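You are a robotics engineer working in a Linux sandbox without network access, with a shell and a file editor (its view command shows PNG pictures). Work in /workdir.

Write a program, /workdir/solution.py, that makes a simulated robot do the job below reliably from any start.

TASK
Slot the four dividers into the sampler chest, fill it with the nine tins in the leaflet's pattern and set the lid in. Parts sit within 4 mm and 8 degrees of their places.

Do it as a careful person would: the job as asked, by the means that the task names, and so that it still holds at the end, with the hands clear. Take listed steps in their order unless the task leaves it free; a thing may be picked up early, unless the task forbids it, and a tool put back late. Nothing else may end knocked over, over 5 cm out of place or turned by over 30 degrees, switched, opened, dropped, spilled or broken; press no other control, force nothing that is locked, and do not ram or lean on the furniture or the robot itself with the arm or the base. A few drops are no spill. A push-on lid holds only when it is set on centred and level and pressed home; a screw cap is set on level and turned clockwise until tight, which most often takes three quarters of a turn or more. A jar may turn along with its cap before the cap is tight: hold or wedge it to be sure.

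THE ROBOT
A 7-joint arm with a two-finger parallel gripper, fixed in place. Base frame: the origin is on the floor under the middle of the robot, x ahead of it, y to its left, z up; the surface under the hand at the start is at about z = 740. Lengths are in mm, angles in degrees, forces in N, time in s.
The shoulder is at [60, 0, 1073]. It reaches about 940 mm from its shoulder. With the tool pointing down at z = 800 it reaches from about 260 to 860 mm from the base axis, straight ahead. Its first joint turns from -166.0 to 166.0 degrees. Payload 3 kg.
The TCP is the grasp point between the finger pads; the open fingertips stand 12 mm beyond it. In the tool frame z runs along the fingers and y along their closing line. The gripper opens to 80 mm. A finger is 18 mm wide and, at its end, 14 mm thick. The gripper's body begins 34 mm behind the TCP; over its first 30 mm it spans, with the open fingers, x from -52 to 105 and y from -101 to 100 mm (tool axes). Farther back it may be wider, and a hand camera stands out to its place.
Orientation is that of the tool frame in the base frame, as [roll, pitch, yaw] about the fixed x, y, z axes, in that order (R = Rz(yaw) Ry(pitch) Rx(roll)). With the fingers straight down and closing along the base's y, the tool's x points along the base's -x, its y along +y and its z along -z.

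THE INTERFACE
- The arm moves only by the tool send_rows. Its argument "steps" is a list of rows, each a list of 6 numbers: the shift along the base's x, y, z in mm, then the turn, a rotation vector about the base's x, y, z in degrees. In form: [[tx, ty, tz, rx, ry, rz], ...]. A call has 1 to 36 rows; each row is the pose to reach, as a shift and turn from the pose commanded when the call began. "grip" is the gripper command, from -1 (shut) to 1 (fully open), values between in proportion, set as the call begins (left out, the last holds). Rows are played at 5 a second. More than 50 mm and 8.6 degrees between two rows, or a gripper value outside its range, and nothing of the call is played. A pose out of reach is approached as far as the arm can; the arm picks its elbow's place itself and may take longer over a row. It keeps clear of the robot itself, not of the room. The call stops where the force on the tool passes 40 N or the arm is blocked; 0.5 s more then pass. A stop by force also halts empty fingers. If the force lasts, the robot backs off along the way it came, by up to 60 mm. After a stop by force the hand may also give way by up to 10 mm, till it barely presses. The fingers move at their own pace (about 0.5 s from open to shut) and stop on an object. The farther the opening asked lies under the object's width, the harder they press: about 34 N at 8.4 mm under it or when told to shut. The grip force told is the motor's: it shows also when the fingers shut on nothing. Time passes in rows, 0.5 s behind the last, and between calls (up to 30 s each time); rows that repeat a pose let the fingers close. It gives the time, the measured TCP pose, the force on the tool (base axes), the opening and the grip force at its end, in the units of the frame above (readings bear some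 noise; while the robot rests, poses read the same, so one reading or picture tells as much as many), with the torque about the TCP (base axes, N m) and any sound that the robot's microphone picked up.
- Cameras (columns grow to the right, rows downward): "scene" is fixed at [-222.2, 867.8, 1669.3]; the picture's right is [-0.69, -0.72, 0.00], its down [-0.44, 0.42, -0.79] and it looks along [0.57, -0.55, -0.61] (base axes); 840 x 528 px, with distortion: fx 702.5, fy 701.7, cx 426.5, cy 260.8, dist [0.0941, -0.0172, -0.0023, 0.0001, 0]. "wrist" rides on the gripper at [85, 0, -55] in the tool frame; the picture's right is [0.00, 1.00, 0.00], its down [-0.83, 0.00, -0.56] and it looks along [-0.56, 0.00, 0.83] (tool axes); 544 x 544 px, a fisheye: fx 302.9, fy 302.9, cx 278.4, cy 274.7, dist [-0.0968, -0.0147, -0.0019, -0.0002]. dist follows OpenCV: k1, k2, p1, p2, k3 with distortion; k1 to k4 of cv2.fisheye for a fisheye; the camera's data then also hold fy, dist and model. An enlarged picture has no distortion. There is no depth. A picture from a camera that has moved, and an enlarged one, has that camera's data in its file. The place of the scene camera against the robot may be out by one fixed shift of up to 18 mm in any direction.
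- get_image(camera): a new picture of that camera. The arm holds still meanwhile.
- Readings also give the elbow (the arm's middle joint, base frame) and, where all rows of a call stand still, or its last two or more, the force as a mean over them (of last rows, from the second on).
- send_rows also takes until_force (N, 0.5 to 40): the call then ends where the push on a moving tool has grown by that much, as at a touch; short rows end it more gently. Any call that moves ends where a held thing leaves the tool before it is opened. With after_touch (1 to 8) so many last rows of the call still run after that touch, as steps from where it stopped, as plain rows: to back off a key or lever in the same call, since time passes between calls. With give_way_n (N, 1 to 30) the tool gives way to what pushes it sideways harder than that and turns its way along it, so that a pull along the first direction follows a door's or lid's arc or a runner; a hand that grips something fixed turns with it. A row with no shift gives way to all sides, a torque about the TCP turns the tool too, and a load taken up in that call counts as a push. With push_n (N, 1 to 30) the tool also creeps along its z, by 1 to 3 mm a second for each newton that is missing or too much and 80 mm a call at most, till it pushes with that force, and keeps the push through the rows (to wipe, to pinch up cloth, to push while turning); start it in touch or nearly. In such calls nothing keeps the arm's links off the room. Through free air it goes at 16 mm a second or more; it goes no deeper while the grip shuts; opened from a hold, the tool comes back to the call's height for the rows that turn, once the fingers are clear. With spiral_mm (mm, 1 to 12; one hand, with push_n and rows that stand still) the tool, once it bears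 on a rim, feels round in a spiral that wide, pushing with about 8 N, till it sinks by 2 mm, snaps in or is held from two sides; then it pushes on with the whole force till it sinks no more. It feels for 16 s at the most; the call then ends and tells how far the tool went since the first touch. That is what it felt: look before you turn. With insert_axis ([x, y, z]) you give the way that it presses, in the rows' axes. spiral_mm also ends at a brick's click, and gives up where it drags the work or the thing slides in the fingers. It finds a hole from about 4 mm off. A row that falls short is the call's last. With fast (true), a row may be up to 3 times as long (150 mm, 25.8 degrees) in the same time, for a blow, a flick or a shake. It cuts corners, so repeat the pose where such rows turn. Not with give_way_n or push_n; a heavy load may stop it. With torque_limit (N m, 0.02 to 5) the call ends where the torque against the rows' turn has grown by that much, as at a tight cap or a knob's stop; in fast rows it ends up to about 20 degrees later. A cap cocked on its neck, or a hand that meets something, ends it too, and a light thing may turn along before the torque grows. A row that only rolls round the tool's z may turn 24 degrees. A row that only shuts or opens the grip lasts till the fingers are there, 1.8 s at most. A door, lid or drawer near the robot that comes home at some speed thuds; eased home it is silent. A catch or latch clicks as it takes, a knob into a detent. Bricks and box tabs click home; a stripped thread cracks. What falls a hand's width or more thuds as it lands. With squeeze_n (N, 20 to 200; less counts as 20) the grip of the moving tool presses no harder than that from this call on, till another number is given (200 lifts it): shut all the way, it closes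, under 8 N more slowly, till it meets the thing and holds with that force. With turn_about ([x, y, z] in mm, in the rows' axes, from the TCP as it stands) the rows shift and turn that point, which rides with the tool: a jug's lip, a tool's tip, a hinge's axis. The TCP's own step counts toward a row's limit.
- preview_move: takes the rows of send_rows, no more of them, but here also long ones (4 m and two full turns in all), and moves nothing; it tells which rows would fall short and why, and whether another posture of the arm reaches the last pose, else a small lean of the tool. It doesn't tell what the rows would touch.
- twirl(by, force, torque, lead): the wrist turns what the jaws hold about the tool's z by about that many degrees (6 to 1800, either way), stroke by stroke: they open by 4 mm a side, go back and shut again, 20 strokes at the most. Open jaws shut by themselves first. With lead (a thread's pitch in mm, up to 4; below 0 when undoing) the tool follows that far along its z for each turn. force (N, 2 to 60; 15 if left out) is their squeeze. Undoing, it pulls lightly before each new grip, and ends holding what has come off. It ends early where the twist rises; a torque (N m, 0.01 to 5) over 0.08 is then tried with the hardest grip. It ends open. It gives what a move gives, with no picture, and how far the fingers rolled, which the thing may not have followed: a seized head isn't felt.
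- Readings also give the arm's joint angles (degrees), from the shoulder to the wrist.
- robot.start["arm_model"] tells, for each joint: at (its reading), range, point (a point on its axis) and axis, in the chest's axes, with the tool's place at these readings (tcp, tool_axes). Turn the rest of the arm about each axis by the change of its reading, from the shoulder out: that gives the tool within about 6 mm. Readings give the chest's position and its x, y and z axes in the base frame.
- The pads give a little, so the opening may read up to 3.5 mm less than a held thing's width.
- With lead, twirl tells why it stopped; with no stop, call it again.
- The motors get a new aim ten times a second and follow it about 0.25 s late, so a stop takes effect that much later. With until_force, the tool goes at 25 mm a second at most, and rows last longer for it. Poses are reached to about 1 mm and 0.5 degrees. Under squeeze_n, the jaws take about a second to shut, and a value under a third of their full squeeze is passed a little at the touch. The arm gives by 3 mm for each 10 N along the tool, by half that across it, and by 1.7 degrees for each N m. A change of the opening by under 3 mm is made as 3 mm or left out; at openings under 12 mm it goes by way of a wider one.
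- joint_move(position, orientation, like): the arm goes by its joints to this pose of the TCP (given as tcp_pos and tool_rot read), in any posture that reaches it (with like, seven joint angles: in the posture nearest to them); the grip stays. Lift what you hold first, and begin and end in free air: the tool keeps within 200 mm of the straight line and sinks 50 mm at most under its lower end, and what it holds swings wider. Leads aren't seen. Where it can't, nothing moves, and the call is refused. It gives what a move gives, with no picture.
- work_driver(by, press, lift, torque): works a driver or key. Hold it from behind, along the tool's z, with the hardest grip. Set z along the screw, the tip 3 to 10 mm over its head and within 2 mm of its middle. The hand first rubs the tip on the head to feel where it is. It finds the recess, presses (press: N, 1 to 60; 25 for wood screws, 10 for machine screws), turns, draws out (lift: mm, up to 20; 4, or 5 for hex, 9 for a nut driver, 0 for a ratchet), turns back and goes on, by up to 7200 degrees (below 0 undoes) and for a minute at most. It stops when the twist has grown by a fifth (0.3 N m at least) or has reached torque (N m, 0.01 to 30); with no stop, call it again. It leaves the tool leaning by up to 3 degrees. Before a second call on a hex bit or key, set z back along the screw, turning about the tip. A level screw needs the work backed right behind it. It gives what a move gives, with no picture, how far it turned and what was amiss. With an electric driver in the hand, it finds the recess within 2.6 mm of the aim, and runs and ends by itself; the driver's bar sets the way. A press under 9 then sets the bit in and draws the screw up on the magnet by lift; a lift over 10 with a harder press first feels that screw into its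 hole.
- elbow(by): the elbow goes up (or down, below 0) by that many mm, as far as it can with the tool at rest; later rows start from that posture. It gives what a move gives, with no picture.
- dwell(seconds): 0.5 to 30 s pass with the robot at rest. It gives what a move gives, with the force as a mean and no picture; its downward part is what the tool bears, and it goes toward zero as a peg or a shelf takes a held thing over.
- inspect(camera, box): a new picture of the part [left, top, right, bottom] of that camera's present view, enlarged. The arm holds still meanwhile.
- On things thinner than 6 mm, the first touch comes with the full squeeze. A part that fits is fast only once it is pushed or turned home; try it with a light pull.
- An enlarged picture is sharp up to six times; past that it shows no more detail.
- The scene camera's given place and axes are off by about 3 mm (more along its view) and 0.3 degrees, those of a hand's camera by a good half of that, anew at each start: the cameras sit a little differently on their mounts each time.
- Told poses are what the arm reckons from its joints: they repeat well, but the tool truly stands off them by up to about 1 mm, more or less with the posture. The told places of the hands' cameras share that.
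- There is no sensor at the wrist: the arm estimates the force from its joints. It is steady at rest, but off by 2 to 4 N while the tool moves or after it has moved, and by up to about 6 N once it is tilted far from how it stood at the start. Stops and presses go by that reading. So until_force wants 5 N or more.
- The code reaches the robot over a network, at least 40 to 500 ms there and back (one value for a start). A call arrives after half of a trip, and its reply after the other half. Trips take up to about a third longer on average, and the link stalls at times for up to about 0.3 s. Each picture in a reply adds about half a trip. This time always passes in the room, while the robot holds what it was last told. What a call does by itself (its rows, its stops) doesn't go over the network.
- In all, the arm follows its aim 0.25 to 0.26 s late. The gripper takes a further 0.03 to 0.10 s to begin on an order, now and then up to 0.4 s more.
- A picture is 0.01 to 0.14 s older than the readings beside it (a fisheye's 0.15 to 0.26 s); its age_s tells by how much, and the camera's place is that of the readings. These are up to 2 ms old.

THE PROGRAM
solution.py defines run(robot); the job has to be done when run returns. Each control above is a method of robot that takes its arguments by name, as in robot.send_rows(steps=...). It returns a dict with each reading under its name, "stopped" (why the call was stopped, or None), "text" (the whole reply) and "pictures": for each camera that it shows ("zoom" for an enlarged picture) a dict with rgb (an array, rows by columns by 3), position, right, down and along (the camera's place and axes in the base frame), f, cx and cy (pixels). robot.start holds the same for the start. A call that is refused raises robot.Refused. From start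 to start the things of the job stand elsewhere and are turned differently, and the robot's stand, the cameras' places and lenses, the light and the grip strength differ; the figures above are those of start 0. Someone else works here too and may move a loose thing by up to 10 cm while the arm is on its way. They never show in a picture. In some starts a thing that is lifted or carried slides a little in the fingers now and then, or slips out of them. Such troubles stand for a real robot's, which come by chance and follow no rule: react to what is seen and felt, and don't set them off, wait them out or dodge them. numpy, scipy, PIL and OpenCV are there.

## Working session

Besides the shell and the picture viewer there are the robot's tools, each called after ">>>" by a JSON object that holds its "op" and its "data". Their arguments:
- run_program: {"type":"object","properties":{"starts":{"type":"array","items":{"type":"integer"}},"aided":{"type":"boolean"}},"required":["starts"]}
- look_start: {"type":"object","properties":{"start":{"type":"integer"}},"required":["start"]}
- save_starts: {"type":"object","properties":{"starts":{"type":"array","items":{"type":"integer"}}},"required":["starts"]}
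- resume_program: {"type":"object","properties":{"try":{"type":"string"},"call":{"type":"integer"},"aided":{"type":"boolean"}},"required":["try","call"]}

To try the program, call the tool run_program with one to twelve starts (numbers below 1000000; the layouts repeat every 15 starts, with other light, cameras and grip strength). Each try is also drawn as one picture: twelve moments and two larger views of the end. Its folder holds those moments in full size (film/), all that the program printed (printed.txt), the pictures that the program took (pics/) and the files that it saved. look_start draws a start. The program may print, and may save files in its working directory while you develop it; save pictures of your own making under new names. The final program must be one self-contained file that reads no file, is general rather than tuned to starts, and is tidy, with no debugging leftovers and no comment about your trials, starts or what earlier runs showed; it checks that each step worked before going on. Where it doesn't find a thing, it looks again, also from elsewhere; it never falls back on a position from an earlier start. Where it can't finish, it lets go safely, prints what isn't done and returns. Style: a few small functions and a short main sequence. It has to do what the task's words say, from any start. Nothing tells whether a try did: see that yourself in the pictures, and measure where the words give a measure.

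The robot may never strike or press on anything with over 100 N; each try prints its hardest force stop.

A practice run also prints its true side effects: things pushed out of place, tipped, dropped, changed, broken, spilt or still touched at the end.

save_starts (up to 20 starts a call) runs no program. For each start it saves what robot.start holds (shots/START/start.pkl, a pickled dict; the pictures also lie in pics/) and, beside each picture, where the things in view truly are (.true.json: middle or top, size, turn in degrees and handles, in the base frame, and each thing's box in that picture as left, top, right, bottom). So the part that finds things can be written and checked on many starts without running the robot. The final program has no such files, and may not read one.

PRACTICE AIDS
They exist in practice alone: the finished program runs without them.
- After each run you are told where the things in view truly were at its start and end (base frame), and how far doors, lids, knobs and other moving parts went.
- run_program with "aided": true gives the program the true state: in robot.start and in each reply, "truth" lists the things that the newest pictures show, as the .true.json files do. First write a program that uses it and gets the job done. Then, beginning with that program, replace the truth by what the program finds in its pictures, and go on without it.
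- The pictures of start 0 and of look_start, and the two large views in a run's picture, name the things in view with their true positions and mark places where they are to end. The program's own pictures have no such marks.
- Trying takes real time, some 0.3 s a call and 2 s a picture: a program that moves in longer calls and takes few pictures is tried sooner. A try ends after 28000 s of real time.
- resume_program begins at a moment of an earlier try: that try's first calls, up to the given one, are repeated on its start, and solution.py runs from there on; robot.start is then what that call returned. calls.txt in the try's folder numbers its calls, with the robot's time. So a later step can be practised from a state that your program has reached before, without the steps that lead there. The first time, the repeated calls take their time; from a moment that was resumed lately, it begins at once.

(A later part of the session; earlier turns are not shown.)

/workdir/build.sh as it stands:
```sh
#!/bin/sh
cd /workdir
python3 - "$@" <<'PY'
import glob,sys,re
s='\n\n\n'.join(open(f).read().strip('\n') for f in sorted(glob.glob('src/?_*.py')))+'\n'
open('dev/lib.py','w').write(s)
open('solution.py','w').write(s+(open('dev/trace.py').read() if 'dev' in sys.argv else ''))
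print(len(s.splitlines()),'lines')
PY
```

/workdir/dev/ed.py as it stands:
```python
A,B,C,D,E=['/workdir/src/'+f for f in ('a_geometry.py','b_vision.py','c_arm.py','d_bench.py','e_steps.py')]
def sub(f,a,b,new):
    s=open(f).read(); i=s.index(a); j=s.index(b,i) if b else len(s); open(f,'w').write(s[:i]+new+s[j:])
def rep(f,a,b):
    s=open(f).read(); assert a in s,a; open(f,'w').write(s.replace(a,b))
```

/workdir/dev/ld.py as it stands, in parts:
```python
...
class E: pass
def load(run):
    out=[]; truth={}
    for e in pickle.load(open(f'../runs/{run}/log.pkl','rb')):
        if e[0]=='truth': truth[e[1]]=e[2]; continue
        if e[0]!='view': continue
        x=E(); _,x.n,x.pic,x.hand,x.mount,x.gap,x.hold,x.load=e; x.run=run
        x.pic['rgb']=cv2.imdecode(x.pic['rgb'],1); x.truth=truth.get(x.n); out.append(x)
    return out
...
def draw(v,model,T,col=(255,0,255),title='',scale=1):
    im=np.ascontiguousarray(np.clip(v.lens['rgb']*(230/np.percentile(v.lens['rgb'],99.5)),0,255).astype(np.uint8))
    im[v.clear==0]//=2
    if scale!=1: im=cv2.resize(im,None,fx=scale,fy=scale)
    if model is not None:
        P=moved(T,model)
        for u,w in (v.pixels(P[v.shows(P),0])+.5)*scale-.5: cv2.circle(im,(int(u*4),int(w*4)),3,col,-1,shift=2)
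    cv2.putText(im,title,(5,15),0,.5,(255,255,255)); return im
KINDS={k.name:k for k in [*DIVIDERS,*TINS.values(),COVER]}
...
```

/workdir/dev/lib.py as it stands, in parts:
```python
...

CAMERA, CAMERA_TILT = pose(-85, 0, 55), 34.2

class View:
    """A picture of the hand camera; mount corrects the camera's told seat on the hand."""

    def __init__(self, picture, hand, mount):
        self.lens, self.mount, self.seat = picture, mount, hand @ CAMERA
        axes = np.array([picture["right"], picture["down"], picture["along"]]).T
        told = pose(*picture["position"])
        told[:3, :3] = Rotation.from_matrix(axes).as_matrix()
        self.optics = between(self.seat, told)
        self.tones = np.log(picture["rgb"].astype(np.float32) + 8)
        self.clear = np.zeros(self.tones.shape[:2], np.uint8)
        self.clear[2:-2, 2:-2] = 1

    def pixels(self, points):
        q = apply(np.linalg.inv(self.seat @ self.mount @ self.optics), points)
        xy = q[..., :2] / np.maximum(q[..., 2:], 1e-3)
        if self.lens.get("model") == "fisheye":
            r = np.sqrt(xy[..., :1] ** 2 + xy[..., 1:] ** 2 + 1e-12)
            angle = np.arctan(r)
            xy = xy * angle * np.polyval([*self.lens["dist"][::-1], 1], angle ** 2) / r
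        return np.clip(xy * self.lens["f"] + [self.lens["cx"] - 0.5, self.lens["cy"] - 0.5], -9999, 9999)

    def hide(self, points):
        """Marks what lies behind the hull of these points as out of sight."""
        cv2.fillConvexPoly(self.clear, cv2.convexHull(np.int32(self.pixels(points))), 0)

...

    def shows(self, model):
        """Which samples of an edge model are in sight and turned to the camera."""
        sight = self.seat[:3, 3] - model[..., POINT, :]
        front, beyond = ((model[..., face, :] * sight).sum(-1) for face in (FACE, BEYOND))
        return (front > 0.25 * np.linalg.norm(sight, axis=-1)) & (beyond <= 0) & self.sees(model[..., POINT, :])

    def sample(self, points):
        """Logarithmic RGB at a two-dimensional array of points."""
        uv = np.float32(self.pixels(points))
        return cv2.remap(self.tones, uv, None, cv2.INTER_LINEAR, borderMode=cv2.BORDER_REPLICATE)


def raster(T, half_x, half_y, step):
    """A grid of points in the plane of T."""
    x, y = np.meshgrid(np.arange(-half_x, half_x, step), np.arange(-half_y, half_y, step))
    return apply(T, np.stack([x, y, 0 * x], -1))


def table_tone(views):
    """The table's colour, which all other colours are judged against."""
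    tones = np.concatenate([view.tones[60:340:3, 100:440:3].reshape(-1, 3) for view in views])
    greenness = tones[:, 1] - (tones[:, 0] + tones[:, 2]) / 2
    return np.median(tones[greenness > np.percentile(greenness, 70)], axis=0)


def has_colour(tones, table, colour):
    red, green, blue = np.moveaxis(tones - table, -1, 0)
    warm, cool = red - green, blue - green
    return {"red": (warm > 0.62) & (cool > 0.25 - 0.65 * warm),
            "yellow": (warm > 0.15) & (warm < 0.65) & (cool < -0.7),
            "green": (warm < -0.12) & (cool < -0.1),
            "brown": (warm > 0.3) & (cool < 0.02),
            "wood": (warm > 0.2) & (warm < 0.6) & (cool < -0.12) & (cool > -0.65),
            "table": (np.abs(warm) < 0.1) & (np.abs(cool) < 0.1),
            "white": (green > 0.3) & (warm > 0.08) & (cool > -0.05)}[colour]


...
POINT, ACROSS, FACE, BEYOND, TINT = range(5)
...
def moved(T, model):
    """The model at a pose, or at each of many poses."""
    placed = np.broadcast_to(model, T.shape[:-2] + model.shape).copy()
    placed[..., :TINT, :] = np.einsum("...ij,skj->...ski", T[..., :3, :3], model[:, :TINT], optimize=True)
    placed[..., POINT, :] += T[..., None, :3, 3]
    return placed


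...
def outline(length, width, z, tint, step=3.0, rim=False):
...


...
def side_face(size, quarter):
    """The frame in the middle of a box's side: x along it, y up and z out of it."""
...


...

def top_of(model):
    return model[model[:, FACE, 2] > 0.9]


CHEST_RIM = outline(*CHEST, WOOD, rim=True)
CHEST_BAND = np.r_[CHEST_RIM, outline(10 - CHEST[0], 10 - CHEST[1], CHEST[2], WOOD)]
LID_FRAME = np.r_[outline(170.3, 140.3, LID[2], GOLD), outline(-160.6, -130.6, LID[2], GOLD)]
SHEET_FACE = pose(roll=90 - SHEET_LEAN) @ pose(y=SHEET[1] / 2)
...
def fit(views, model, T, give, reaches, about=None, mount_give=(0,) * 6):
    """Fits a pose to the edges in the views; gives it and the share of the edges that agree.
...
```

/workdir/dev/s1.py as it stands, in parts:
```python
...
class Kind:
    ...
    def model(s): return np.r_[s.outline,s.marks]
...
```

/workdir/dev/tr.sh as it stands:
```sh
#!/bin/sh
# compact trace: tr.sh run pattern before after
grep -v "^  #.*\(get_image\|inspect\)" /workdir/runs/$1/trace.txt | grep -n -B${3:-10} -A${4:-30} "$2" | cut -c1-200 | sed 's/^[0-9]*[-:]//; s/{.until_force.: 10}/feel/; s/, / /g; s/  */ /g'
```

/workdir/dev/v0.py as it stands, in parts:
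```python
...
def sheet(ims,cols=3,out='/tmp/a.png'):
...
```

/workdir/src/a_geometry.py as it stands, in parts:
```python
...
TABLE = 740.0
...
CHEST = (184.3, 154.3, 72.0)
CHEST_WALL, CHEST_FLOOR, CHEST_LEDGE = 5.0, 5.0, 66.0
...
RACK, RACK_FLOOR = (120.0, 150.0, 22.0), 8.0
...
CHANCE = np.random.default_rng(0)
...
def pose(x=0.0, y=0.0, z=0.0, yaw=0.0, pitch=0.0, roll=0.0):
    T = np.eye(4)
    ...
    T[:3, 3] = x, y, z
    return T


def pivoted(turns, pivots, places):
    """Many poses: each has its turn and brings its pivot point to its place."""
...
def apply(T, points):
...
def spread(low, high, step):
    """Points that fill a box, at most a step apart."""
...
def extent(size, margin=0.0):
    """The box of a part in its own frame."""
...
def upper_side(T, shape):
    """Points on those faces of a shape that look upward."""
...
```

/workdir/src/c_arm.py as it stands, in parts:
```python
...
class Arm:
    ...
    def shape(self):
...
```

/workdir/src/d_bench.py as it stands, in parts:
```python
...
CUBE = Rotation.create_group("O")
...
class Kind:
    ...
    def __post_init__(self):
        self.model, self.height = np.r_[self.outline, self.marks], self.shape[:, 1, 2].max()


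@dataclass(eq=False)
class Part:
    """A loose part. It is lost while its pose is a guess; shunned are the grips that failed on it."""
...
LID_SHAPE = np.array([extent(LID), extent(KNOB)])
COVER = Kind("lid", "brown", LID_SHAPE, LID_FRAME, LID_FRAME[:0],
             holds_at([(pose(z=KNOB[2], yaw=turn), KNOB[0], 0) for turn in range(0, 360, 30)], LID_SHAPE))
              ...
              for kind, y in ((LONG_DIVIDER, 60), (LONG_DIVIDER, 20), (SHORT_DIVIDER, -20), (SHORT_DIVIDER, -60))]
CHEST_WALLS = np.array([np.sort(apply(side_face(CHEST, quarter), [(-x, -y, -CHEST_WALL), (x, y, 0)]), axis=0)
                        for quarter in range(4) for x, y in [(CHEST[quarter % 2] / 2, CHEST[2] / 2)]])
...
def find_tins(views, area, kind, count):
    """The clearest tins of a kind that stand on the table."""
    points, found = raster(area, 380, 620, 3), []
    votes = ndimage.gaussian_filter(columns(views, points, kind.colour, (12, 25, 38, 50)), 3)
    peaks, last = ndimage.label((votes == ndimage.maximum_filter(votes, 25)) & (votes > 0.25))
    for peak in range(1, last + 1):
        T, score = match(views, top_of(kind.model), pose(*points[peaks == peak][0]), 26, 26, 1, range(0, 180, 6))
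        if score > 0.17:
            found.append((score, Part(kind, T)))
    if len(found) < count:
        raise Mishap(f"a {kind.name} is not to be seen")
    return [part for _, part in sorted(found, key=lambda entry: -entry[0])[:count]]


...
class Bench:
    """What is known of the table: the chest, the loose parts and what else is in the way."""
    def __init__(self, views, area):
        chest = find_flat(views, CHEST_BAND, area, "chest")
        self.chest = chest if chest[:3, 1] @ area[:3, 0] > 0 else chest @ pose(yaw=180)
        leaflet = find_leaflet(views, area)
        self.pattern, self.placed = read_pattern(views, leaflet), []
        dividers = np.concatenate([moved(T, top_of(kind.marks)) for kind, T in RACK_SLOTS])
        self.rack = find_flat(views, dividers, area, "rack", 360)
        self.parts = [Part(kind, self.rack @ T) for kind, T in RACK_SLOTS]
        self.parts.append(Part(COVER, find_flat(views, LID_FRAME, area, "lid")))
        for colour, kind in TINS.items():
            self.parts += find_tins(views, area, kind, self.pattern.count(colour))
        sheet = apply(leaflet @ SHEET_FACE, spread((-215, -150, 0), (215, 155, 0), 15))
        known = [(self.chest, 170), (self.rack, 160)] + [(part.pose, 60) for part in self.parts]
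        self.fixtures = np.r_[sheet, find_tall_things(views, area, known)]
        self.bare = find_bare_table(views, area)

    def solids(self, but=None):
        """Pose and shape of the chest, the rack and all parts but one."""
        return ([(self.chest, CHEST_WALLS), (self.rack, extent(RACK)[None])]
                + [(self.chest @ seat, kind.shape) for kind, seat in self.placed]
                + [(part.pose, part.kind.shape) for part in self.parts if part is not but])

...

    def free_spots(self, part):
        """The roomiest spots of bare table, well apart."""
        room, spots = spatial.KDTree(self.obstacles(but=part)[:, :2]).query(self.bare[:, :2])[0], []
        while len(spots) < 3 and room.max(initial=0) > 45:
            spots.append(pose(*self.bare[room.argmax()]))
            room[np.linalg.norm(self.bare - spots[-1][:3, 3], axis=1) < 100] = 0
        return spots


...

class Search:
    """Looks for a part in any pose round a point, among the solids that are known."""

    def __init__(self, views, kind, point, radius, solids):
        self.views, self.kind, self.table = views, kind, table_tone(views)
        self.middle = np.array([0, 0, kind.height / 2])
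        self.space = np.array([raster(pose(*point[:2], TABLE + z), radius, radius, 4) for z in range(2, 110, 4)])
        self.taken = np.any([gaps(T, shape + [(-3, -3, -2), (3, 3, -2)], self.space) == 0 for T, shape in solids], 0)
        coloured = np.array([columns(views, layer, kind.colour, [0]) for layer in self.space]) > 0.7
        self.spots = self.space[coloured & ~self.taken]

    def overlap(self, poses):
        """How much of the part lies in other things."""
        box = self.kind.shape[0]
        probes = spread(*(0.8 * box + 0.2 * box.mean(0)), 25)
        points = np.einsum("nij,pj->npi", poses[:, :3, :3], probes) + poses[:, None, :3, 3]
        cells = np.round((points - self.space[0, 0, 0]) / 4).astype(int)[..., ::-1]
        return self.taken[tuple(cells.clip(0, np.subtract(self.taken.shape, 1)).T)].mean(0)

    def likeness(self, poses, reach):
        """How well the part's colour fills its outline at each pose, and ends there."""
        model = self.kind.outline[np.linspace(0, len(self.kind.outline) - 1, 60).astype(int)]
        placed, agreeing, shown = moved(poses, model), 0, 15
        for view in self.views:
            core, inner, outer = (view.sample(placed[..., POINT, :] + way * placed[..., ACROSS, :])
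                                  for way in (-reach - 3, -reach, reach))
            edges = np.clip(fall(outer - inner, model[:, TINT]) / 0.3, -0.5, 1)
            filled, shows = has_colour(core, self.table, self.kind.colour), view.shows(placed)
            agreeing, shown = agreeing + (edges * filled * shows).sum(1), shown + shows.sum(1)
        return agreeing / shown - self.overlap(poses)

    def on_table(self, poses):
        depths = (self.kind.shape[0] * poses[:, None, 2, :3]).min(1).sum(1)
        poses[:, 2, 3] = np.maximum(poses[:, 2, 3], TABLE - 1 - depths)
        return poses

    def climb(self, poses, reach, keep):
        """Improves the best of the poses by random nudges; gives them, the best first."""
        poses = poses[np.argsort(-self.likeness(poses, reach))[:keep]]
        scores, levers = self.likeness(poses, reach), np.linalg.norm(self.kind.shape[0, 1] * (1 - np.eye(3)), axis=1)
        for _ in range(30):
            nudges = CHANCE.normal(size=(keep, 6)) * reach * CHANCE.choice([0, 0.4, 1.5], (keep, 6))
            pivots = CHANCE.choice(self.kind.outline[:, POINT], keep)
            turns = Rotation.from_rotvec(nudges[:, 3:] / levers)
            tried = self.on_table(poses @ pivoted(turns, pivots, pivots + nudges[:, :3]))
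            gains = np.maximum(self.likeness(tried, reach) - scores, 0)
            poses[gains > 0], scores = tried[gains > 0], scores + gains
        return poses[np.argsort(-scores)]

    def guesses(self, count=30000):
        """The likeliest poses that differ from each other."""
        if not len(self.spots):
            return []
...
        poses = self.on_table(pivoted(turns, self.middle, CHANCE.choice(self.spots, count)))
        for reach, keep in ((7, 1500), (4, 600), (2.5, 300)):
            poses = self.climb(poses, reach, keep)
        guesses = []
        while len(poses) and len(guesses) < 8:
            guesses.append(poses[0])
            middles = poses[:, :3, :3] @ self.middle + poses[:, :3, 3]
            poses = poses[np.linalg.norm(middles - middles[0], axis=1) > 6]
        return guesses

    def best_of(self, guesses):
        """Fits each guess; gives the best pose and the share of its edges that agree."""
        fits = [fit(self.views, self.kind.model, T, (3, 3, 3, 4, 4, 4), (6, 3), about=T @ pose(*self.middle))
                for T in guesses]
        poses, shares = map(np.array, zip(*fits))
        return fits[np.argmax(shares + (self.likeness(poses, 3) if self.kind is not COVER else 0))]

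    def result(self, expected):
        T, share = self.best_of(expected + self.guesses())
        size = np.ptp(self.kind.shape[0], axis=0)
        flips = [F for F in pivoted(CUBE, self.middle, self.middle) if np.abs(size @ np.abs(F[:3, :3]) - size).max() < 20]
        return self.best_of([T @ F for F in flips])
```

View /tmp/a.png

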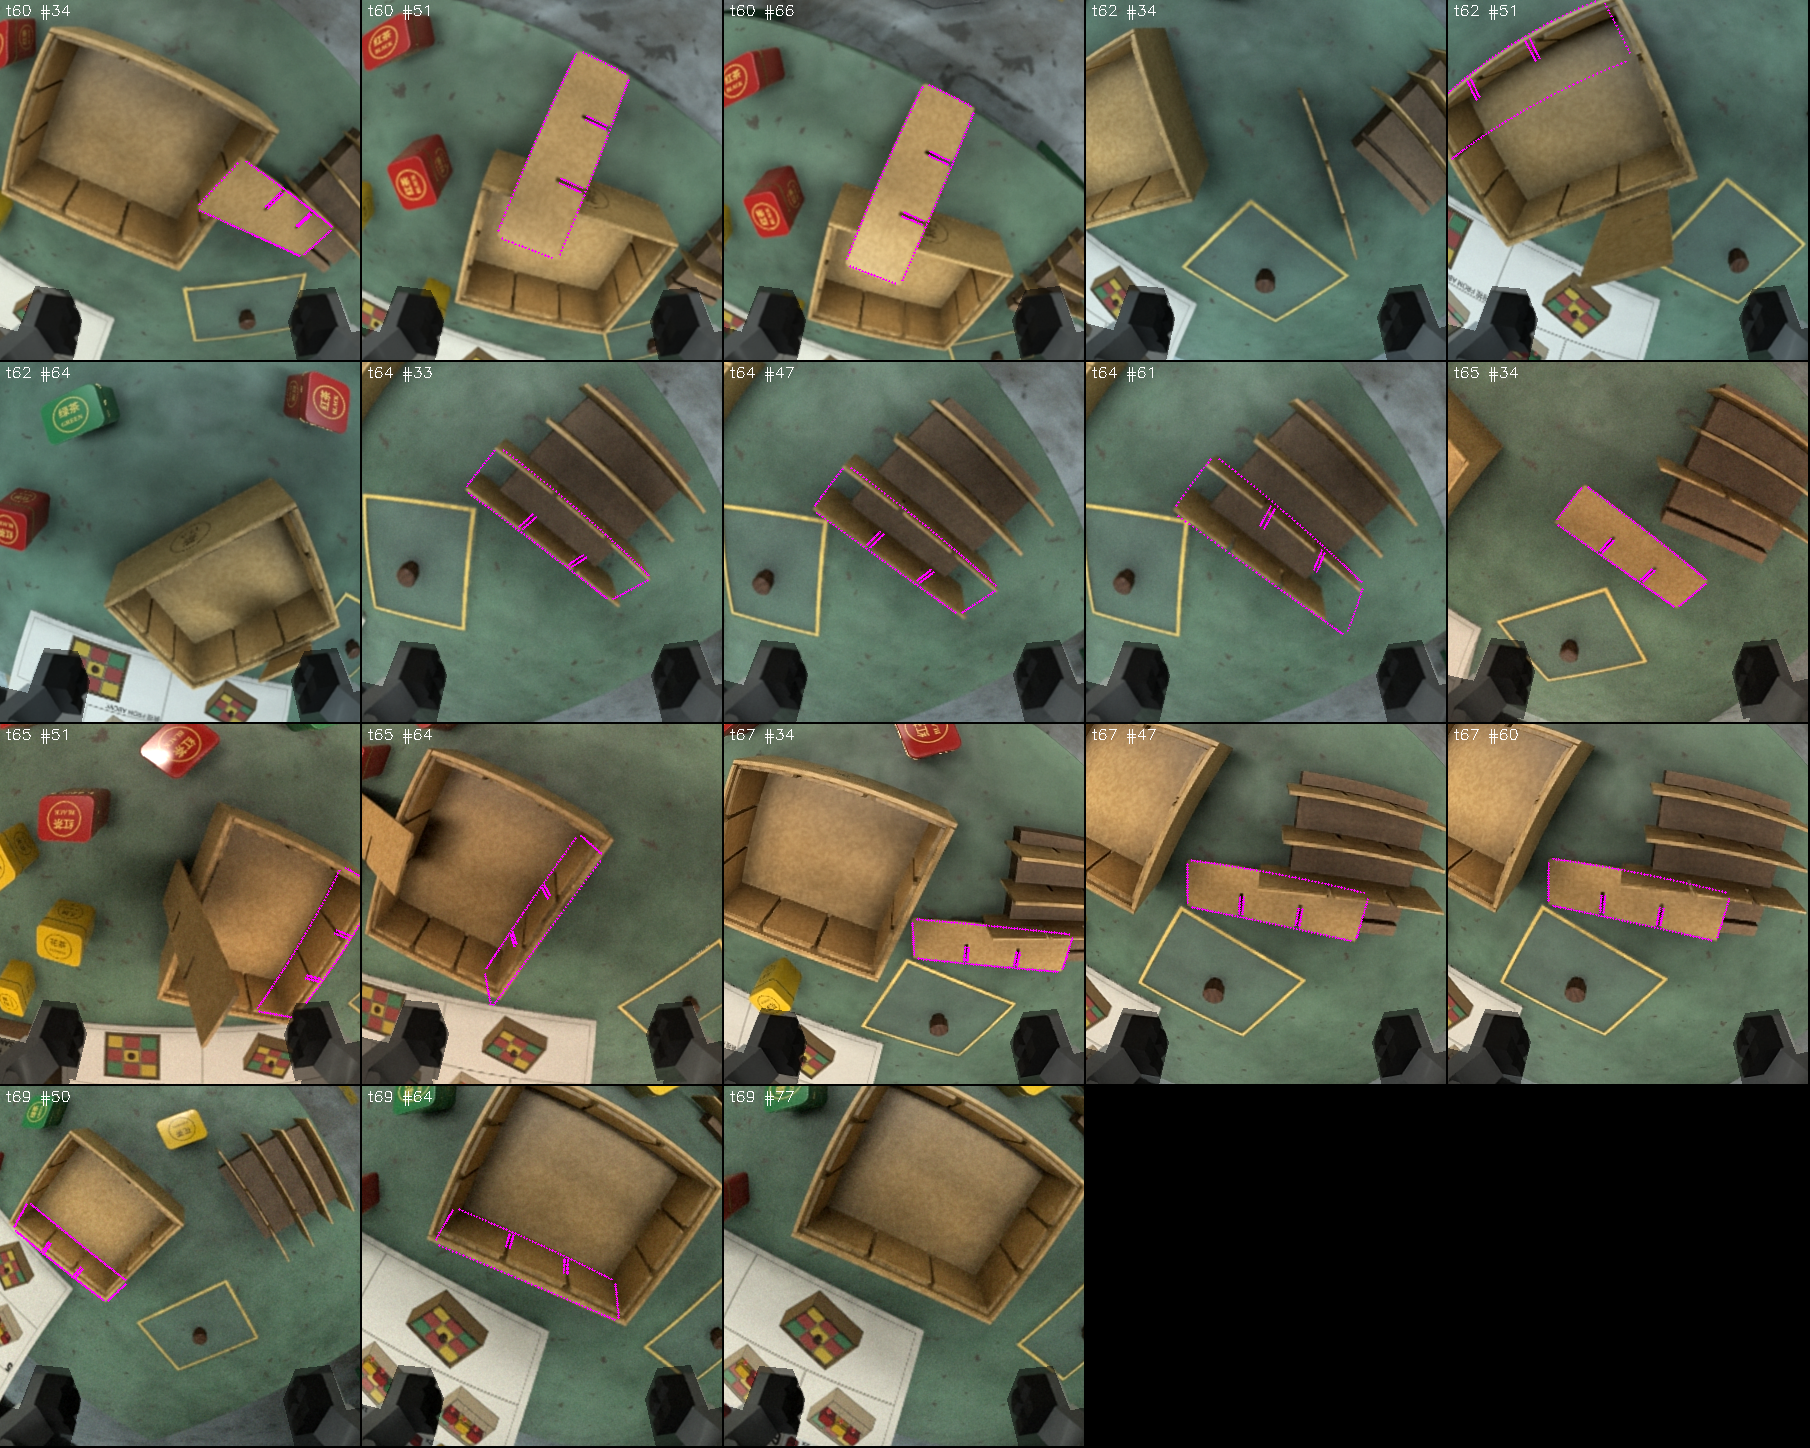

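```bash
cd /workdir; dev/tr.sh 011_start60 "^pick_up.*w52" 0 14 | head -16; grep -h -o "out of reach, approached[^)]*)" runs/011_*/trace.txt | cut -c45-330 | sort | uniq -c | sort -rn | head -8; dev/tr.sh 011_start65 "^pick_up.*w52" 0 12 | head -13; dev/tr.sh 011_start64 "force on the tool passed\|50\.[0-9] N\|passes" 3 2 | head; python3 - <<'EOF'
import pickle
s=pickle.load(open('/workdir/shots/0/start.pkl','rb')); print(s['arm_model'])
EOF
```

```text
pick_up long divider[ 588.55 348.1 792.18 -179.05 93.12 -71.65] MOVE cost 7.6 w52 open 70 hold [-89.35 0. 26. -45. 0. 90. ] entry [559.12 264.27 819.82 87.99 -26.67 -0.98] to
 #35 t81.5 17rows {'grip': np.float64(0.75)} -> [559.1 263.9 848.7] [-178.9 26.8 -91.6] F [2.1 -0.2 0.6] gap 69.8 
 #36 t83.3 6rows feel -> [559.0 263.8 820.9] [-179.1 26.8 -91.6] F [1.0 -1.4 2.8] gap 70.1 
 #37 t84.9 1rows {'grip': -1.0} -> [559.5 264.6 820.4] [-178.9 26.5 -91.5] F [0.9 -1.5 1.1] gap 51.6 
 #38 t86.5 5rows {} -> [558.9 264.6 889.2] [-178.9 26.5 -91.5] F [2.4 -0.2 -0.5] gap 51.6 
set_down [521.63 122.75 825.87 97.99 90. 8. ]
 #39 t90.6 17rows {} -> [531.1 150.2 1006.1] [179.9 -53.0 -171.7] F [1.6 -0.7 0.5] gap 51.6 
 #40 t96.2 24rows feel -> [531.3 149.7 914.8] [179.9 -53.0 -171.7] F [0.4 -0.4 -0.4] gap 51.6 stopped in row 24: TOUCH 
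 #41 t97.2 1rows {'grip': 0.565} -> [531.3 149.7 914.7] [179.9 -53.0 -171.7] F [0.3 -0.4 -0.7] gap 62.6 
 #42 t98.3 2rows {} -> [531.1 149.5 939.4] [-180.0 -53.0 -171.8] F [1.2 -0.6 -1.3] gap 62.6 
 #43 t99.1 1rows {} -> [531.2 149.4 944.0] [179.9 -53.0 -171.7] F [1.7 -0.8 -1.9] gap 62.6 
find_again long divider[521.63 122.75 825.87 97.99 90. 8. ] [612.85 202.21 745. -82.01 0. 0. ] [576.96 429.86 748. -91.57 0. 0. ]
 #44 t102.3 13rows {'grip': 1} -> [496.0 182.6 959.9] [179.6 -0.2 122.8] F [0.3 -1.6 0.9] gap 79.7 
 #46 t105.7 13rows {'grip': 1} -> [482.5 130.1 960.0] [180.0 0.1 -152.2] F [1.4 0.0 -0.7] gap 79.7 
 #48 t109.2 13rows {'grip': 1} -> [533.1 111.9 960.1] [179.9 -0.1 -67.0] F [-0.5 -1.0 -0.1] gap 79.7 
     11 an', 'row 1 (row 1: joint 1, 7 at its end (1 is at the shoulder)
      6 an', 'row 1 (row 1: joint 5, 6 at its end (1 is at the shoulder)
      2 an', 'row 2 (row 2: joint 5, 6 at its end (1 is at the shoulder)
pick_up long divider[267.7 567.43 741.5 135.54 -7.66 90. ] MOVE cost 10.6 w52 open 70 hold [ 56.4 11.5 26. -22. 0. -90. ] entry [253.6 627.91 753. 127.88 22. -0. ] to [ 519.63 
 #35 t84.7 17rows {'grip': np.float64(0.7500000000000004)} -> [253.4 627.6 846.3] [180.0 -22.1 -52.2] F [-0.2 -1.2 -0.6] gap 69.8 
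 #36 t89.3 19rows feel -> [253.6 628.4 755.0] [180.0 -22.1 -52.2] F [1.4 -1.0 2.8] gap 69.8 
 #37 t91.0 1rows {'grip': -1.0} -> [253.5 628.9 755.0] [-180.0 -21.9 -52.2] F [1.1 1.0 3.1] gap 51.1 
 #38 t93.1 7rows {} -> [253.4 627.9 844.9] [-180.0 -21.9 -52.2] F [0.2 -0.8 -2.1] gap 51.1 
set_down [ 519.63 324.97 825.87 -153.55 -90. 8. ]
 #39 t96.9 15rows {} -> [546.2 331.7 977.1] [-179.7 60.0 -63.5] F [-2.2 -0.6 -0.9] gap 51.1 
 #40 t103.0 25rows feel -> [545.2 332.7 883.9] [-179.7 59.9 -63.5] F [-1.1 0.2 2.0] gap 51.1 stopped in row 25: TOUCH 
 #41 t104.0 1rows {'grip': 0.5525} -> [546.3 331.6 883.7] [-179.7 59.9 -63.5] F [-2.1 -0.7 0.1] gap 61.9 
 #42 t105.2 2rows {} -> [545.1 331.7 908.0] [-179.7 59.9 -63.5] F [-3.6 0.5 -0.8] gap 61.9 
 #43 t107.2 6rows {} -> [545.4 331.9 996.2] [-179.7 59.8 -63.6] F [-3.0 -0.1 -0.6] gap 61.9 
find_again long divider[ 519.63 324.97 825.87 -153.55 -90. 8. ] [497.76 427.32 745. 26.45 0. 0. ] [199.38 565.74 748. -33.1 0. 0. ]
 #44 t112.8 24rows {'grip': 1} -> [513.1 362.7 960.7] [179.9 0.0 139.7] F [-0.7 -0.4 -0.3] gap 79.9 
move_aside long divider[403.01 525.67 805.22 145.43 -4.84 84.75] [ 0. 23.25 5. -0. 0. 0. ]
 move_aside = MOVE cost 6.9 w52 open 70 hold [ 56.4 -4. 26. -22. 0. -90. ] entry [376.07 581.76 804.04 140.57 21.56 -5.23] to [290.38 483.82 825.87 140.24 -90. 8. ]
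pick_up long divider[403.01 525.67 805.22 145.43 -4.84 84.75] MOVE cost 6.9 w52 open 70 hold [ 56.4 -4. 26. -22. 0. -90. ] entry [376.07 581.76 804.04 140.57 21.56 -5.23] to [290.38 48
 #108 t336.3 15rows {'grip': np.float64(0.7500000000000004)} -> [371.4 581.9 883.4] [-176.5 -17.5 -29.6] F [1.1 -2.4 -1.4] gap 70.0 stopped in row 14: the force on the tool passed its limit
 pick_up MISHAP the arm was stopped on its way
find_again long divider[403.01 525.67 805.22 145.43 -4.84 84.75] [405.96 519.55 745. -39.76 0. 0. ] [116.22 689.94 748. -35.99 0. 0. ]
{'at': [19.84, -35.54, -0.47, 151.15, -0.21, 64.43, 19.59], 'range': [[-164.0, 164.0], [-99.0, 99.0], [-164.0, 164.0], [6.0, 174.0], [-164.0, 164.0], [-33.0, 179.0], [-209.0, 119.0]], 'point': [[60.0, 0.0, 0.0], [60.0, 0.0, 0.0], [-112.8, -62.3, 257.1], [-49.4, -40.2, 305.1], [310.6, 87.5, 213.5], [310.6, 87.5, 213.5], [393.4, 117.0, 106.4]], 'axis': [[0.0, 0.0, 1.0], [-0.3394, 0.9406, 0.0], [-0.5467, -0.1973, 0.8138], [-0.3332, 0.9429, 0.0047], [0.8495, 0.3023, -0.4323], [-0.3346, 0.9424, 0.0015], [-0.0013, 0.0012, -1.0]], 'slides': [False, False, False, False, False, False, False], 'tcp': [393.2, 117.2, 6.4], 'tool_axes': [[-1.0, 0.0007, 0.0013], [0.0007, 1.0, 0.0012], [-0.0013, 0.0012, -1.0]]}
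```

```bash
cd /workdir; sed -n '60,66p' runs/011_start60/calls.txt | cut -c1-300; grep -n "^  #\(5[2-9]\|6[0-9]\|7[0-2]\) .*rows" runs/011_start60/trace.txt | cut -c1-190 | sed 's/np.float64//'; grep -n "out of reach" -B3 runs/011_start65/trace.txt | head -8 | cut -c1-250
```

```text
60 146.9 s get_image
61 150.2 s send_rows
62 150.3 s get_image
63 153.6 s send_rows
64 153.7 s get_image
65 156.8 s send_rows
66 156.9 s get_image
143:  #52 t135.9 36rows {'grip': (-0.09999999999999998)} -> [564.8, 149.6, 889.6] [-148.5, 28.6, 125.9] F [-0.8, 0.3, 0.3] gap 36.2  
144:  #53 t137.2 3rows {'grip': (-0.09999999999999998)} -> [565.8, 149.9, 885.4] [-146.4, 29.7, 113.1] F [-1.0, -0.9, 0.9] gap 36.2  
145:  #54 t139.0 6rows {'until_force': 10} -> [565.0, 149.3, 856.3] [-146.4, 29.7, 113.2] F [-0.9, -0.5, 0.6] gap 36.2  
146:  #55 t140.6 5rows {'until_force': 10} -> [553.4, 148.2, 833.8] [-146.4, 29.7, 113.2] F [-0.3, -0.4, 1.1] gap 36.2  
147:  #56 t141.6 1rows {'grip': -1.0} -> [553.1, 148.2, 836.3] [-145.9, 29.6, 113.5] F [-1.9, -1.5, 5.9] gap 7.7  
148:  #57 t143.1 1rows {'grip': (-0.09999999999999998)} -> [553.1, 148.6, 835.7] [-146.0, 29.5, 113.5] F [-0.8, -1.5, 0.3] gap 35.8  
150:  #58 t144.3 3rows {} -> [553.5, 148.4, 871.9] [-146.1, 29.5, 113.4] F [-1.1, -0.1, -2.1] gap 35.8  
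152:  #59 t146.8 9rows {'grip': 1} -> [455.4, 179.0, 959.5] [179.8, -0.1, 124.3] F [1.6, -1.2, 0.4] gap 79.9  
154:  #61 t150.2 13rows {'grip': 1} -> [443.3, 126.9, 960.1] [179.9, -0.2, -150.8] F [0.2, -0.5, 0.7] gap 79.9  
156:  #63 t153.6 13rows {'grip': 1} -> [494.3, 109.9, 960.4] [179.8, 0.2, -65.6] F [-0.2, -1.3, 0.4] gap 79.9  
158:  #65 t156.8 12rows {'grip': 1} -> [516.9, 156.6, 959.9] [179.7, 0.1, 14.1] F [-0.9, -2.7, 0.8] gap 79.9  
180:  #67 t180.2 36rows {'grip': (-0.09999999999999998)} -> [564.0, 149.9, 887.7] [-147.1, 28.7, 126.9] F [-0.2, -0.6, 0.2] gap 36.2  
181:  #68 t181.0 3rows {'grip': (-0.09999999999999998)} -> [564.7, 149.9, 888.5] [-147.1, 28.7, 126.1] F [-0.3, -0.8, -0.9] gap 36.2  [('out of reach, approached as far as the arm 
184:  #69 t183.4 8rows {'grip': 1} -> [450.4, 178.7, 959.7] [-180.0, -0.3, 124.5] F [1.3, -0.5, -0.6] gap 79.7  
186:  #71 t186.8 13rows {'grip': 1} -> [438.6, 125.9, 959.7] [-180.0, -0.1, -150.5] F [0.9, -0.4, -0.1] gap 79.7  
287-  pick_up MISHAP the fingers shut to 0.0 mm
288-  #108 t331.2 6rows {} -> [384.9, 410.6, 889.4] [-135.6, 36.7, -124.8] F [-1.3, -1.9, -3.2] gap 20.9  
289-find_again long divider[472.06 453.79 810.83  24.67 178.84 -34.23] [497.76 427.32 745.    26.45   0.     0.  ] [199.38 565.74 748.   -33.1    0.     0.  ]
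290:  #109 t332.5 14rows {'grip': 1} -> [390.9, 413.5, 895.0] [-140.9, 35.4, -134.6] F [-2.3, -0.8, -2.4] gap 79.9  [('out of reach, approached as far as the arm can', 'row 2 (row 2: joint 5, 6 at its end (1 is at the shoulder); short by 8.0 mm and 7
291-  find_again MISHAP the arm was stopped on its way
292-find_again long divider[472.06 453.79 810.83  24.67 178.84 -34.23] [497.76 427.32 745.    26.45   0.     0.  ] [199.38 565.74 748.   -33.1    0.     0.  ]
293:  #110 t333.6 13rows {'grip': 1} -> [391.3, 413.0, 895.0] [-141.8, 35.5, -135.6] F [-2.1, -0.2, -2.6] gap 79.9  [('out of reach, approached as far as the arm can', 'row 1 (row 1: joint 5, 6 at its end (1 is at the shoulder); short by 8.0 mm and 6
294-  find_again MISHAP the arm was stopped on its way
```

```bash
cd /workdir; cat > /tmp/e4.py <<'EOF'
from ed import *
rep(B,'''        self.clear = np.zeros(self.tones.shape[:2], np.uint8)
        self.clear[2:-2, 2:-2] = 1
''','''        self.depth = np.zeros(self.tones.shape[:2], np.float32)
        self.depth[2:-2, 2:-2] = FAR
''')
rep(B,'''CAMERA, CAMERA_TILT = pose(-85, 0, 55), 34.2''','''CAMERA, CAMERA_TILT, FAR = pose(-85, 0, 55), 34.2, 9999''')
rep(B,'''    """A picture of the hand camera; mount corrects the camera's told seat on the hand."""''',
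'''    """A picture of the hand camera.

    mount corrects the camera's told seat on the hand; depth tells how far each pixel sees freely.
    """''')
rep(B,"-9999, 9999)","-FAR, FAR)")
sub(B,"        cv2.fillConvexPoly(self.clear","    def shows(",'''        cv2.fillConvexPoly(self.depth, cv2.convexHull(np.int32(self.pixels(points))), 0)

    def cells(self, points):
        column, row = np.moveaxis(np.int32(self.pixels(points)).clip(0, len(self.depth) - 1), -1, 0)
        return row, column

    def distances(self, points):
        """For each pixel, the distance to a solid given as close-set points."""
        points, distances = points[self.sees(points)], np.full_like(self.depth, FAR)
        np.minimum.at(distances, self.cells(points), np.linalg.norm(points - self.seat[:3, 3], axis=1))
        return ndimage.minimum_filter(distances, int(self.lens["f"] / 100) * 2 + 1)

    def sees(self, points):
        """Which points lie in the picture, inside the lens circle and behind nothing known."""
        local = apply(np.linalg.inv(self.seat @ pose(pitch=-CAMERA_TILT)), points)
        x, y, z = np.moveaxis(local, -1, 0)
        unhidden = np.linalg.norm(local, axis=-1) < self.depth[self.cells(points)]
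        return unhidden & (np.hypot(x, y) < -1.7 * z) & (x < -0.85 * z)

''')
sub(B,"    def sample(","def raster(",'''    def sample(self, points, image=None):
        """Logarithmic RGB, or an image of the same size, at a two-dimensional array of points."""
        image, uv = self.tones if image is None else image, np.float32(self.pixels(points))
        return cv2.remap(image, uv, None, cv2.INTER_LINEAR, borderMode=cv2.BORDER_REPLICATE)


''')
rep(B,"LID_FRAME = ","RACK_RIM = outline(*RACK, (1, -1, 0), rim=True)\nLID_FRAME = ")
rep(B,'''            "table": (''','''            "gold": (warm > 0.15) & (warm < 0.6) & (cool < -0.15) & (green > 0.1),
            "table": (''')
rep(D,'''Kind("lid", "brown"''','''Kind("lid", "gold"''')
rep(D,'''        self.model, self.height = np.r_[self.outline, self.marks], self.shape[:, 1, 2].max()
''','''        self.model, self.height = np.r_[self.outline, self.marks], self.shape[:, 1, 2].max()
        self.top = self.model[self.model[:, FACE, 2] > 0.9]
''')
sub(B,"def top_of(","CHEST_RIM = ","")
s=open(D).read().replace("top_of(kind.model)","kind.top").replace("top_of(kind.marks)","kind.top"); open(D,'w').write(s)
sub(D,"CHEST_WALLS = ","# ----",'''CHEST_SHAPE = np.array([extent((*CHEST[:2], CHEST_FLOOR))] + [
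    np.sort(apply(side_face(CHEST, quarter), [(-x, -y, -CHEST_WALL), (x, y, 0)]), axis=0)
    for quarter in range(4) for x, y in [(CHEST[quarter % 2] / 2, CHEST[2] / 2)]])


''')
sub(D,"    def solids(self","    def free_spots",'''    def refresh(self, views):
        """Measures anew those of the known things that the views show well."""
        def refit(model, T):
            found, share = fit(views, model, T, (3, 3, 0, 2, 0, 0), (6, 3))
            return found if share > 0.5 else T

        self.chest, self.rack = refit(CHEST_RIM, self.chest), refit(RACK_RIM, self.rack)
        for part in self.parts:
            part.pose = part.pose if part.lost else refit(part.kind.top, part.pose)

    def solids(self, but=None):
        """Pose, shape and colour of the chest, the rack and all parts but one."""
        return ([(self.chest, CHEST_SHAPE, "wood"), (self.rack, extent(RACK)[None], "brown")]
                + [(self.chest @ seat, kind.shape, kind.colour) for kind, seat in self.placed]
                + [(part.pose, part.kind.shape, part.kind.colour) for part in self.parts if part is not but])

    def obstacles(self, but=None):
        return np.concatenate([upper_side(T, shape) for T, shape, _ in self.solids(but)] + [self.fixtures])

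''')
sub(D,"class Search:",None,'''class Search:
    """Looks for a part in any pose: it has to cover what shows its colour and is nothing known."""

    def __init__(self, views, kind, solids):
        self.views, self.kind, self.middle = views, kind, np.array([0, 0, kind.height / 2])
        self.probes = CHANCE.choice(kind.outline, 120)
        self.probes[:, POINT] -= CHANCE.uniform(1, 4 if kind is COVER else 18, (120, 1)) * self.probes[:, ACROSS]
        self.evidence, table = [], table_tone(views)
        clouds = [(apply(T, spread(*box, 3)), colour) for T, shape, colour in solids for box in shape if colour != "gold"]
        alike = [cloud for cloud, colour in clouds if colour == kind.colour.replace("gold", "wood")]
        for view in views:
            unknown = view.distances(np.concatenate(alike + [np.zeros((0, 3))])) == FAR
            evidence = np.where(has_colour(view.tones, table, kind.colour), unknown, -0.7)
            self.evidence.append(cv2.GaussianBlur(np.float32(evidence), (0, 0), 1))
            view.depth = np.minimum(view.depth, view.distances(np.concatenate([cloud for cloud, _ in clouds])) + 10)

    def support(self, points):
        """What each view says for or against the part being at these points."""
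        return np.array([view.sees(points) * view.sample(points, evidence)
                         for view, evidence in zip(self.views, self.evidence)])

    def likeness(self, poses):
        probes = moved(poses, self.probes)
        sights = np.array([view.seat[:3, 3] - probes[..., POINT, :] for view in self.views])
        facing = (sights * probes[..., FACE, :]).sum(-1) / np.linalg.norm(sights, axis=-1)
        return (np.maximum(facing, 0) * self.support(probes[..., POINT, :])).sum(0).mean(1)

    def on_table(self, poses):
        depths = (self.kind.shape[0] * poses[:, None, 2, :3]).min(1).sum(1)
        poses[:, 2, 3] = np.maximum(poses[:, 2, 3], TABLE - 1 - depths)
        return poses

    def climb(self, poses, step, keep):
        """Improves the best of the poses by random nudges; gives them, the best first."""
        poses = poses[np.argsort(-self.likeness(poses))[:keep]]
        scores, levers = self.likeness(poses), np.linalg.norm(self.kind.shape[0, 1] * (1 - np.eye(3)), axis=1)
        for _ in range(30):
            nudges = CHANCE.normal(size=(keep, 6)) * step * CHANCE.choice([0, 0.4, 1.5], (keep, 6))
            pivots = CHANCE.choice(self.probes[:, POINT], keep)
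            turns = Rotation.from_rotvec(nudges[:, 3:] / levers)
            tried = self.on_table(poses @ pivoted(turns, pivots, pivots + nudges[:, :3]))
            gains = np.maximum(self.likeness(tried) - scores, 0)
            poses[gains > 0], scores = tried[gains > 0], scores + gains
        return poses[np.argsort(-scores)]

    def guesses(self, space, count=10000):
        """The likeliest poses in a space that differ from each other."""
        spots, guesses = space[self.support(space).sum(0) > 1.4], []
        if len(spots):
            tilts = Rotation.from_rotvec(CHANCE.normal(size=(count, 3)) * CHANCE.choice([0, 0.4], (count, 1)))
            yaws = Rotation.from_euler("z", CHANCE.uniform(0, 2 * np.pi, (count, 1)))
            turns = tilts * yaws * CUBE[CHANCE.integers(len(CUBE), size=count)]
            poses = self.on_table(pivoted(turns, CHANCE.choice(self.probes[:, POINT], count), CHANCE.choice(spots, count)))
            for step, keep in ((10, 500), (5, 200), (2.5, 100)):
                poses = self.climb(poses, step, keep)
            while len(poses) and len(guesses) < 4:
                guesses.append(poses[0])
                middles = poses[:, :3, :3] @ self.middle + poses[:, :3, 3]
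                poses = poses[np.linalg.norm(middles - middles[0], axis=1) > 5]
        return guesses

    def best_of(self, guesses):
        """Fits each guess to the edges; gives the best pose, its share of edges and its likeness."""
        poses, shares = map(np.array, zip(*(
            fit(self.views, self.kind.model, T, (3, 3, 3, 4, 4, 4), (6, 3), about=T @ pose(*self.middle))
            for T in guesses)))
        likeness = self.likeness(poses)
        best = np.argmax(shares + 2 * likeness / max(likeness.max(), 0.2) - 0.1 * (poses[:, 2, 2] < -0.9))
        return poses[best], shares[best], likeness[best]

    def result(self, guesses):
        """The best of the guesses, turned over in whichever way shows the part's marks."""
        T, size = self.best_of(guesses)[0], np.ptp(self.kind.shape[0], axis=0)
        flips = pivoted(CUBE, self.middle, self.middle)
        return self.best_of(T @ flips[np.abs(size @ np.abs(flips[:, :3, :3]) - size).max(1) < 20])
''')
rep('/workdir/dev/ld.py',"v.clear==0","v.depth==0")
EOF
PYTHONPATH=dev python3 /tmp/e4.py; ./build.sh dev; cd dev; cat > cases.py <<'EOF'
from ld import *
import os
def tname(n): return 'sampler tin' if 'tin' in n else 'chest lid' if n=='lid' else n
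SEATS=[pose(0,23.25,5),pose(0,-23.25,5),pose(-28.25,0,5,90),pose(28.25,0,5,90)]
def cases(pattern,limit=99):
    for d in sorted(glob.glob(f'../runs/{pattern}')):
        run=os.path.basename(d); log=pickle.load(open(d+'/log.pkl','rb')); L=None; count=0
        for e in log:
            c=E(); b=Bench.__new__(Bench)
            if e[0]=='drop':
                _,c.n,c.name,c.last,parts,b.chest,b.rack,placed,b.fixtures=e; placed=list(zip(placed,SEATS)); c.expected=[]; b.bare=None
            elif e[0]=='lost':
                _,c.n,c.name,c.last,_,ex,blob=e; b.chest,b.rack,placed,parts,b.fixtures,b.bare=pickle.loads(blob); c.expected=ex[0] if ex else []
            else: continue
            count+=1
            if count>limit: break
            L=L or load(run)
            b.placed=[(KINDS[n],s) for n,s in placed]; b.parts=[Part(KINDS[n],T) for n,T in parts]
            c.kind=KINDS[c.name]; c.part=Part(c.kind,c.last,True); b.parts.append(c.part); c.bench=b; c.run=run
            xs=[x for x in L if x.n>c.n][:4]
            if len(xs)<4: continue
            c.xs=xs; c.views=[view(x) for x in xs]; c.truth=[t for x in xs for t in x.truth or []]
            known=[apply(T,sh[0].mean(0)) for T,sh,col in b.solids(c.part)]
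            ts=[t for t in c.truth if t['name']==tname(c.name)]
            c.true=max(ts,key=lambda t:min(min(np.linalg.norm(k-t['centre']) for k in known),30)-np.linalg.norm(c.last[:2,3]-t['centre'][:2])/1000) if ts else None
            yield c
EOF
cat > u5.py <<'EOF'
from cases import *
ims=[]; ev=[]
for c in cases(sys.argv[1],int(sys.argv[3]) if len(sys.argv)>3 else 99):
    if sys.argv[2] not in c.name: continue
    t0=time.time(); k=c.kind; b=c.bench; b.refresh(c.views); p=apply(c.last,[0,0,k.height/2])
    S=Search(c.views,k,b.solids(c.part))
    space=np.concatenate([raster(pose(*p[:2],TABLE+z),170,170,4) for z in range(2,130,4)])
    g=S.guesses(space); T,s,l=S.result(g+c.expected)
    m=apply(T,S.middle); t=c.true
    print(c.run[:3],c.run[-2:],c.n,c.name,f'{time.time()-t0:.0f}s share {s:.2f} like {l:.2f}','err',(m-t['centre']).round(1),'tilt',round(np.degrees(np.arccos(T[2,2].clip(-1,1)))),t['tilt'],'z',t['centre'][2],flush=True)
    v=c.views[1]; u=np.int32(v.pixels(m)).clip(130,413); im=draw(v,k.model,T); e=np.uint8(np.clip(S.evidence[1]*127+128,0,255))[...,None].repeat(3,2)
    im=np.hstack([x[u[1]-130:u[1]+130,u[0]-130:u[0]+130] for x in (im,e)]); cv2.putText(im,f'{c.run[-2:]} {c.n}',(5,15),0,.5,(255,255,255)); ims.append(im)
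sheet(ims[:24],4,f'/tmp/{sys.argv[2]}.png')
EOF
(python3 u5.py '009_*' divider > /tmp/o1.txt; cp /tmp/divider.png /tmp/d9.png) & python3 u5.py '011_*' long 2; wait; cat /tmp/o1.txt
```

```text
1220 lines
011 60 26 long divider 8s share 0.65 like 0.91 err [ 0.6  0.  -1.5] tilt 91 93 z 793.0
011 60 43 long divider 8s share 0.62 like 0.88 err [-0.1  0.5 -0.8] tilt 87 87 z 788.0
011 62 26 long divider 7s share 0.62 like 0.56 err [-0.5  0.4  0.2] tilt 1 0 z 766.0
011 62 43 long divider 7s share 0.36 like 0.24 err [ 0.2 -0.1 -0.1] tilt 90 90 z 825.0
011 64 25 long divider 8s share 0.31 like 0.61 err [-10.7 -13.2   2.2] tilt 83 1 z 774.0
011 64 39 long divider 8s share 0.50 like 0.60 err [0.1 0.6 1.9] tilt 4 3 z 774.0
011 65 26 long divider 8s share 0.76 like 1.73 err [0.1 0.3 0.1] tilt 88 90 z 741.0
011 65 43 long divider 7s share 0.40 like 0.26 err [-0.7  0.2  2.2] tilt 91 90 z 825.0
011 67 26 long divider 8s share 0.63 like 1.03 err [-0.4 -0.8 -1. ] tilt 89 90 z 761.0
011 67 39 long divider 7s share 0.49 like 1.40 err [-1.   0.6 -0.5] tilt 89 90 z 760.0
011 69 25 long divider 5s share 0.62 like 0.32 err [-1.3  0.1  1.3] tilt 3 2 z 774.0
011 69 56 long divider 6s share 0.55 like 0.49 err [-1.5  0.7  0.3] tilt 4 2 z 774.0
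009 45 76 short divider 8s share 0.81 like 1.86 err [ 0.1 -0.1  0.6] tilt 88 90 z 763.0
009 46 59 short divider 8s share 0.76 like 1.33 err [ 0.3 -0.1  0.4] tilt 87 90 z 741.0
009 47 42 long divider 8s share 0.72 like 1.56 err [-0.  -0.2 -0.4] tilt 89 90 z 741.0
009 49 25 long divider 7s share 0.48 like 1.25 err [ 0.2 -0.4 -1.7] tilt 122 55 z 775.0
009 50 25 long divider 8s share 0.77 like 1.31 err [ 0.   0.7 -0.2] tilt 89 88 z 761.0
009 52 25 long divider 8s share 0.70 like 1.63 err [0.5 0.1 0.4] tilt 91 90 z 763.0
009 53 25 long divider 8s share 0.71 like 1.00 err [-0.2 -0.7 -0.4] tilt 54 55 z 775.0
009 54 42 long divider 8s share 0.28 like 0.67 err [ -8.  -12.5  -8.1] tilt 69 0 z 766.0
009 56 42 long divider 7s share 0.77 like 1.55 err [ 0.3 -0.5 -0.4] tilt 90 91 z 745.0
009 57 42 long divider 8s share 0.86 like 1.43 err [ 0.1 -0.1  0.4] tilt 91 90 z 741.0
```

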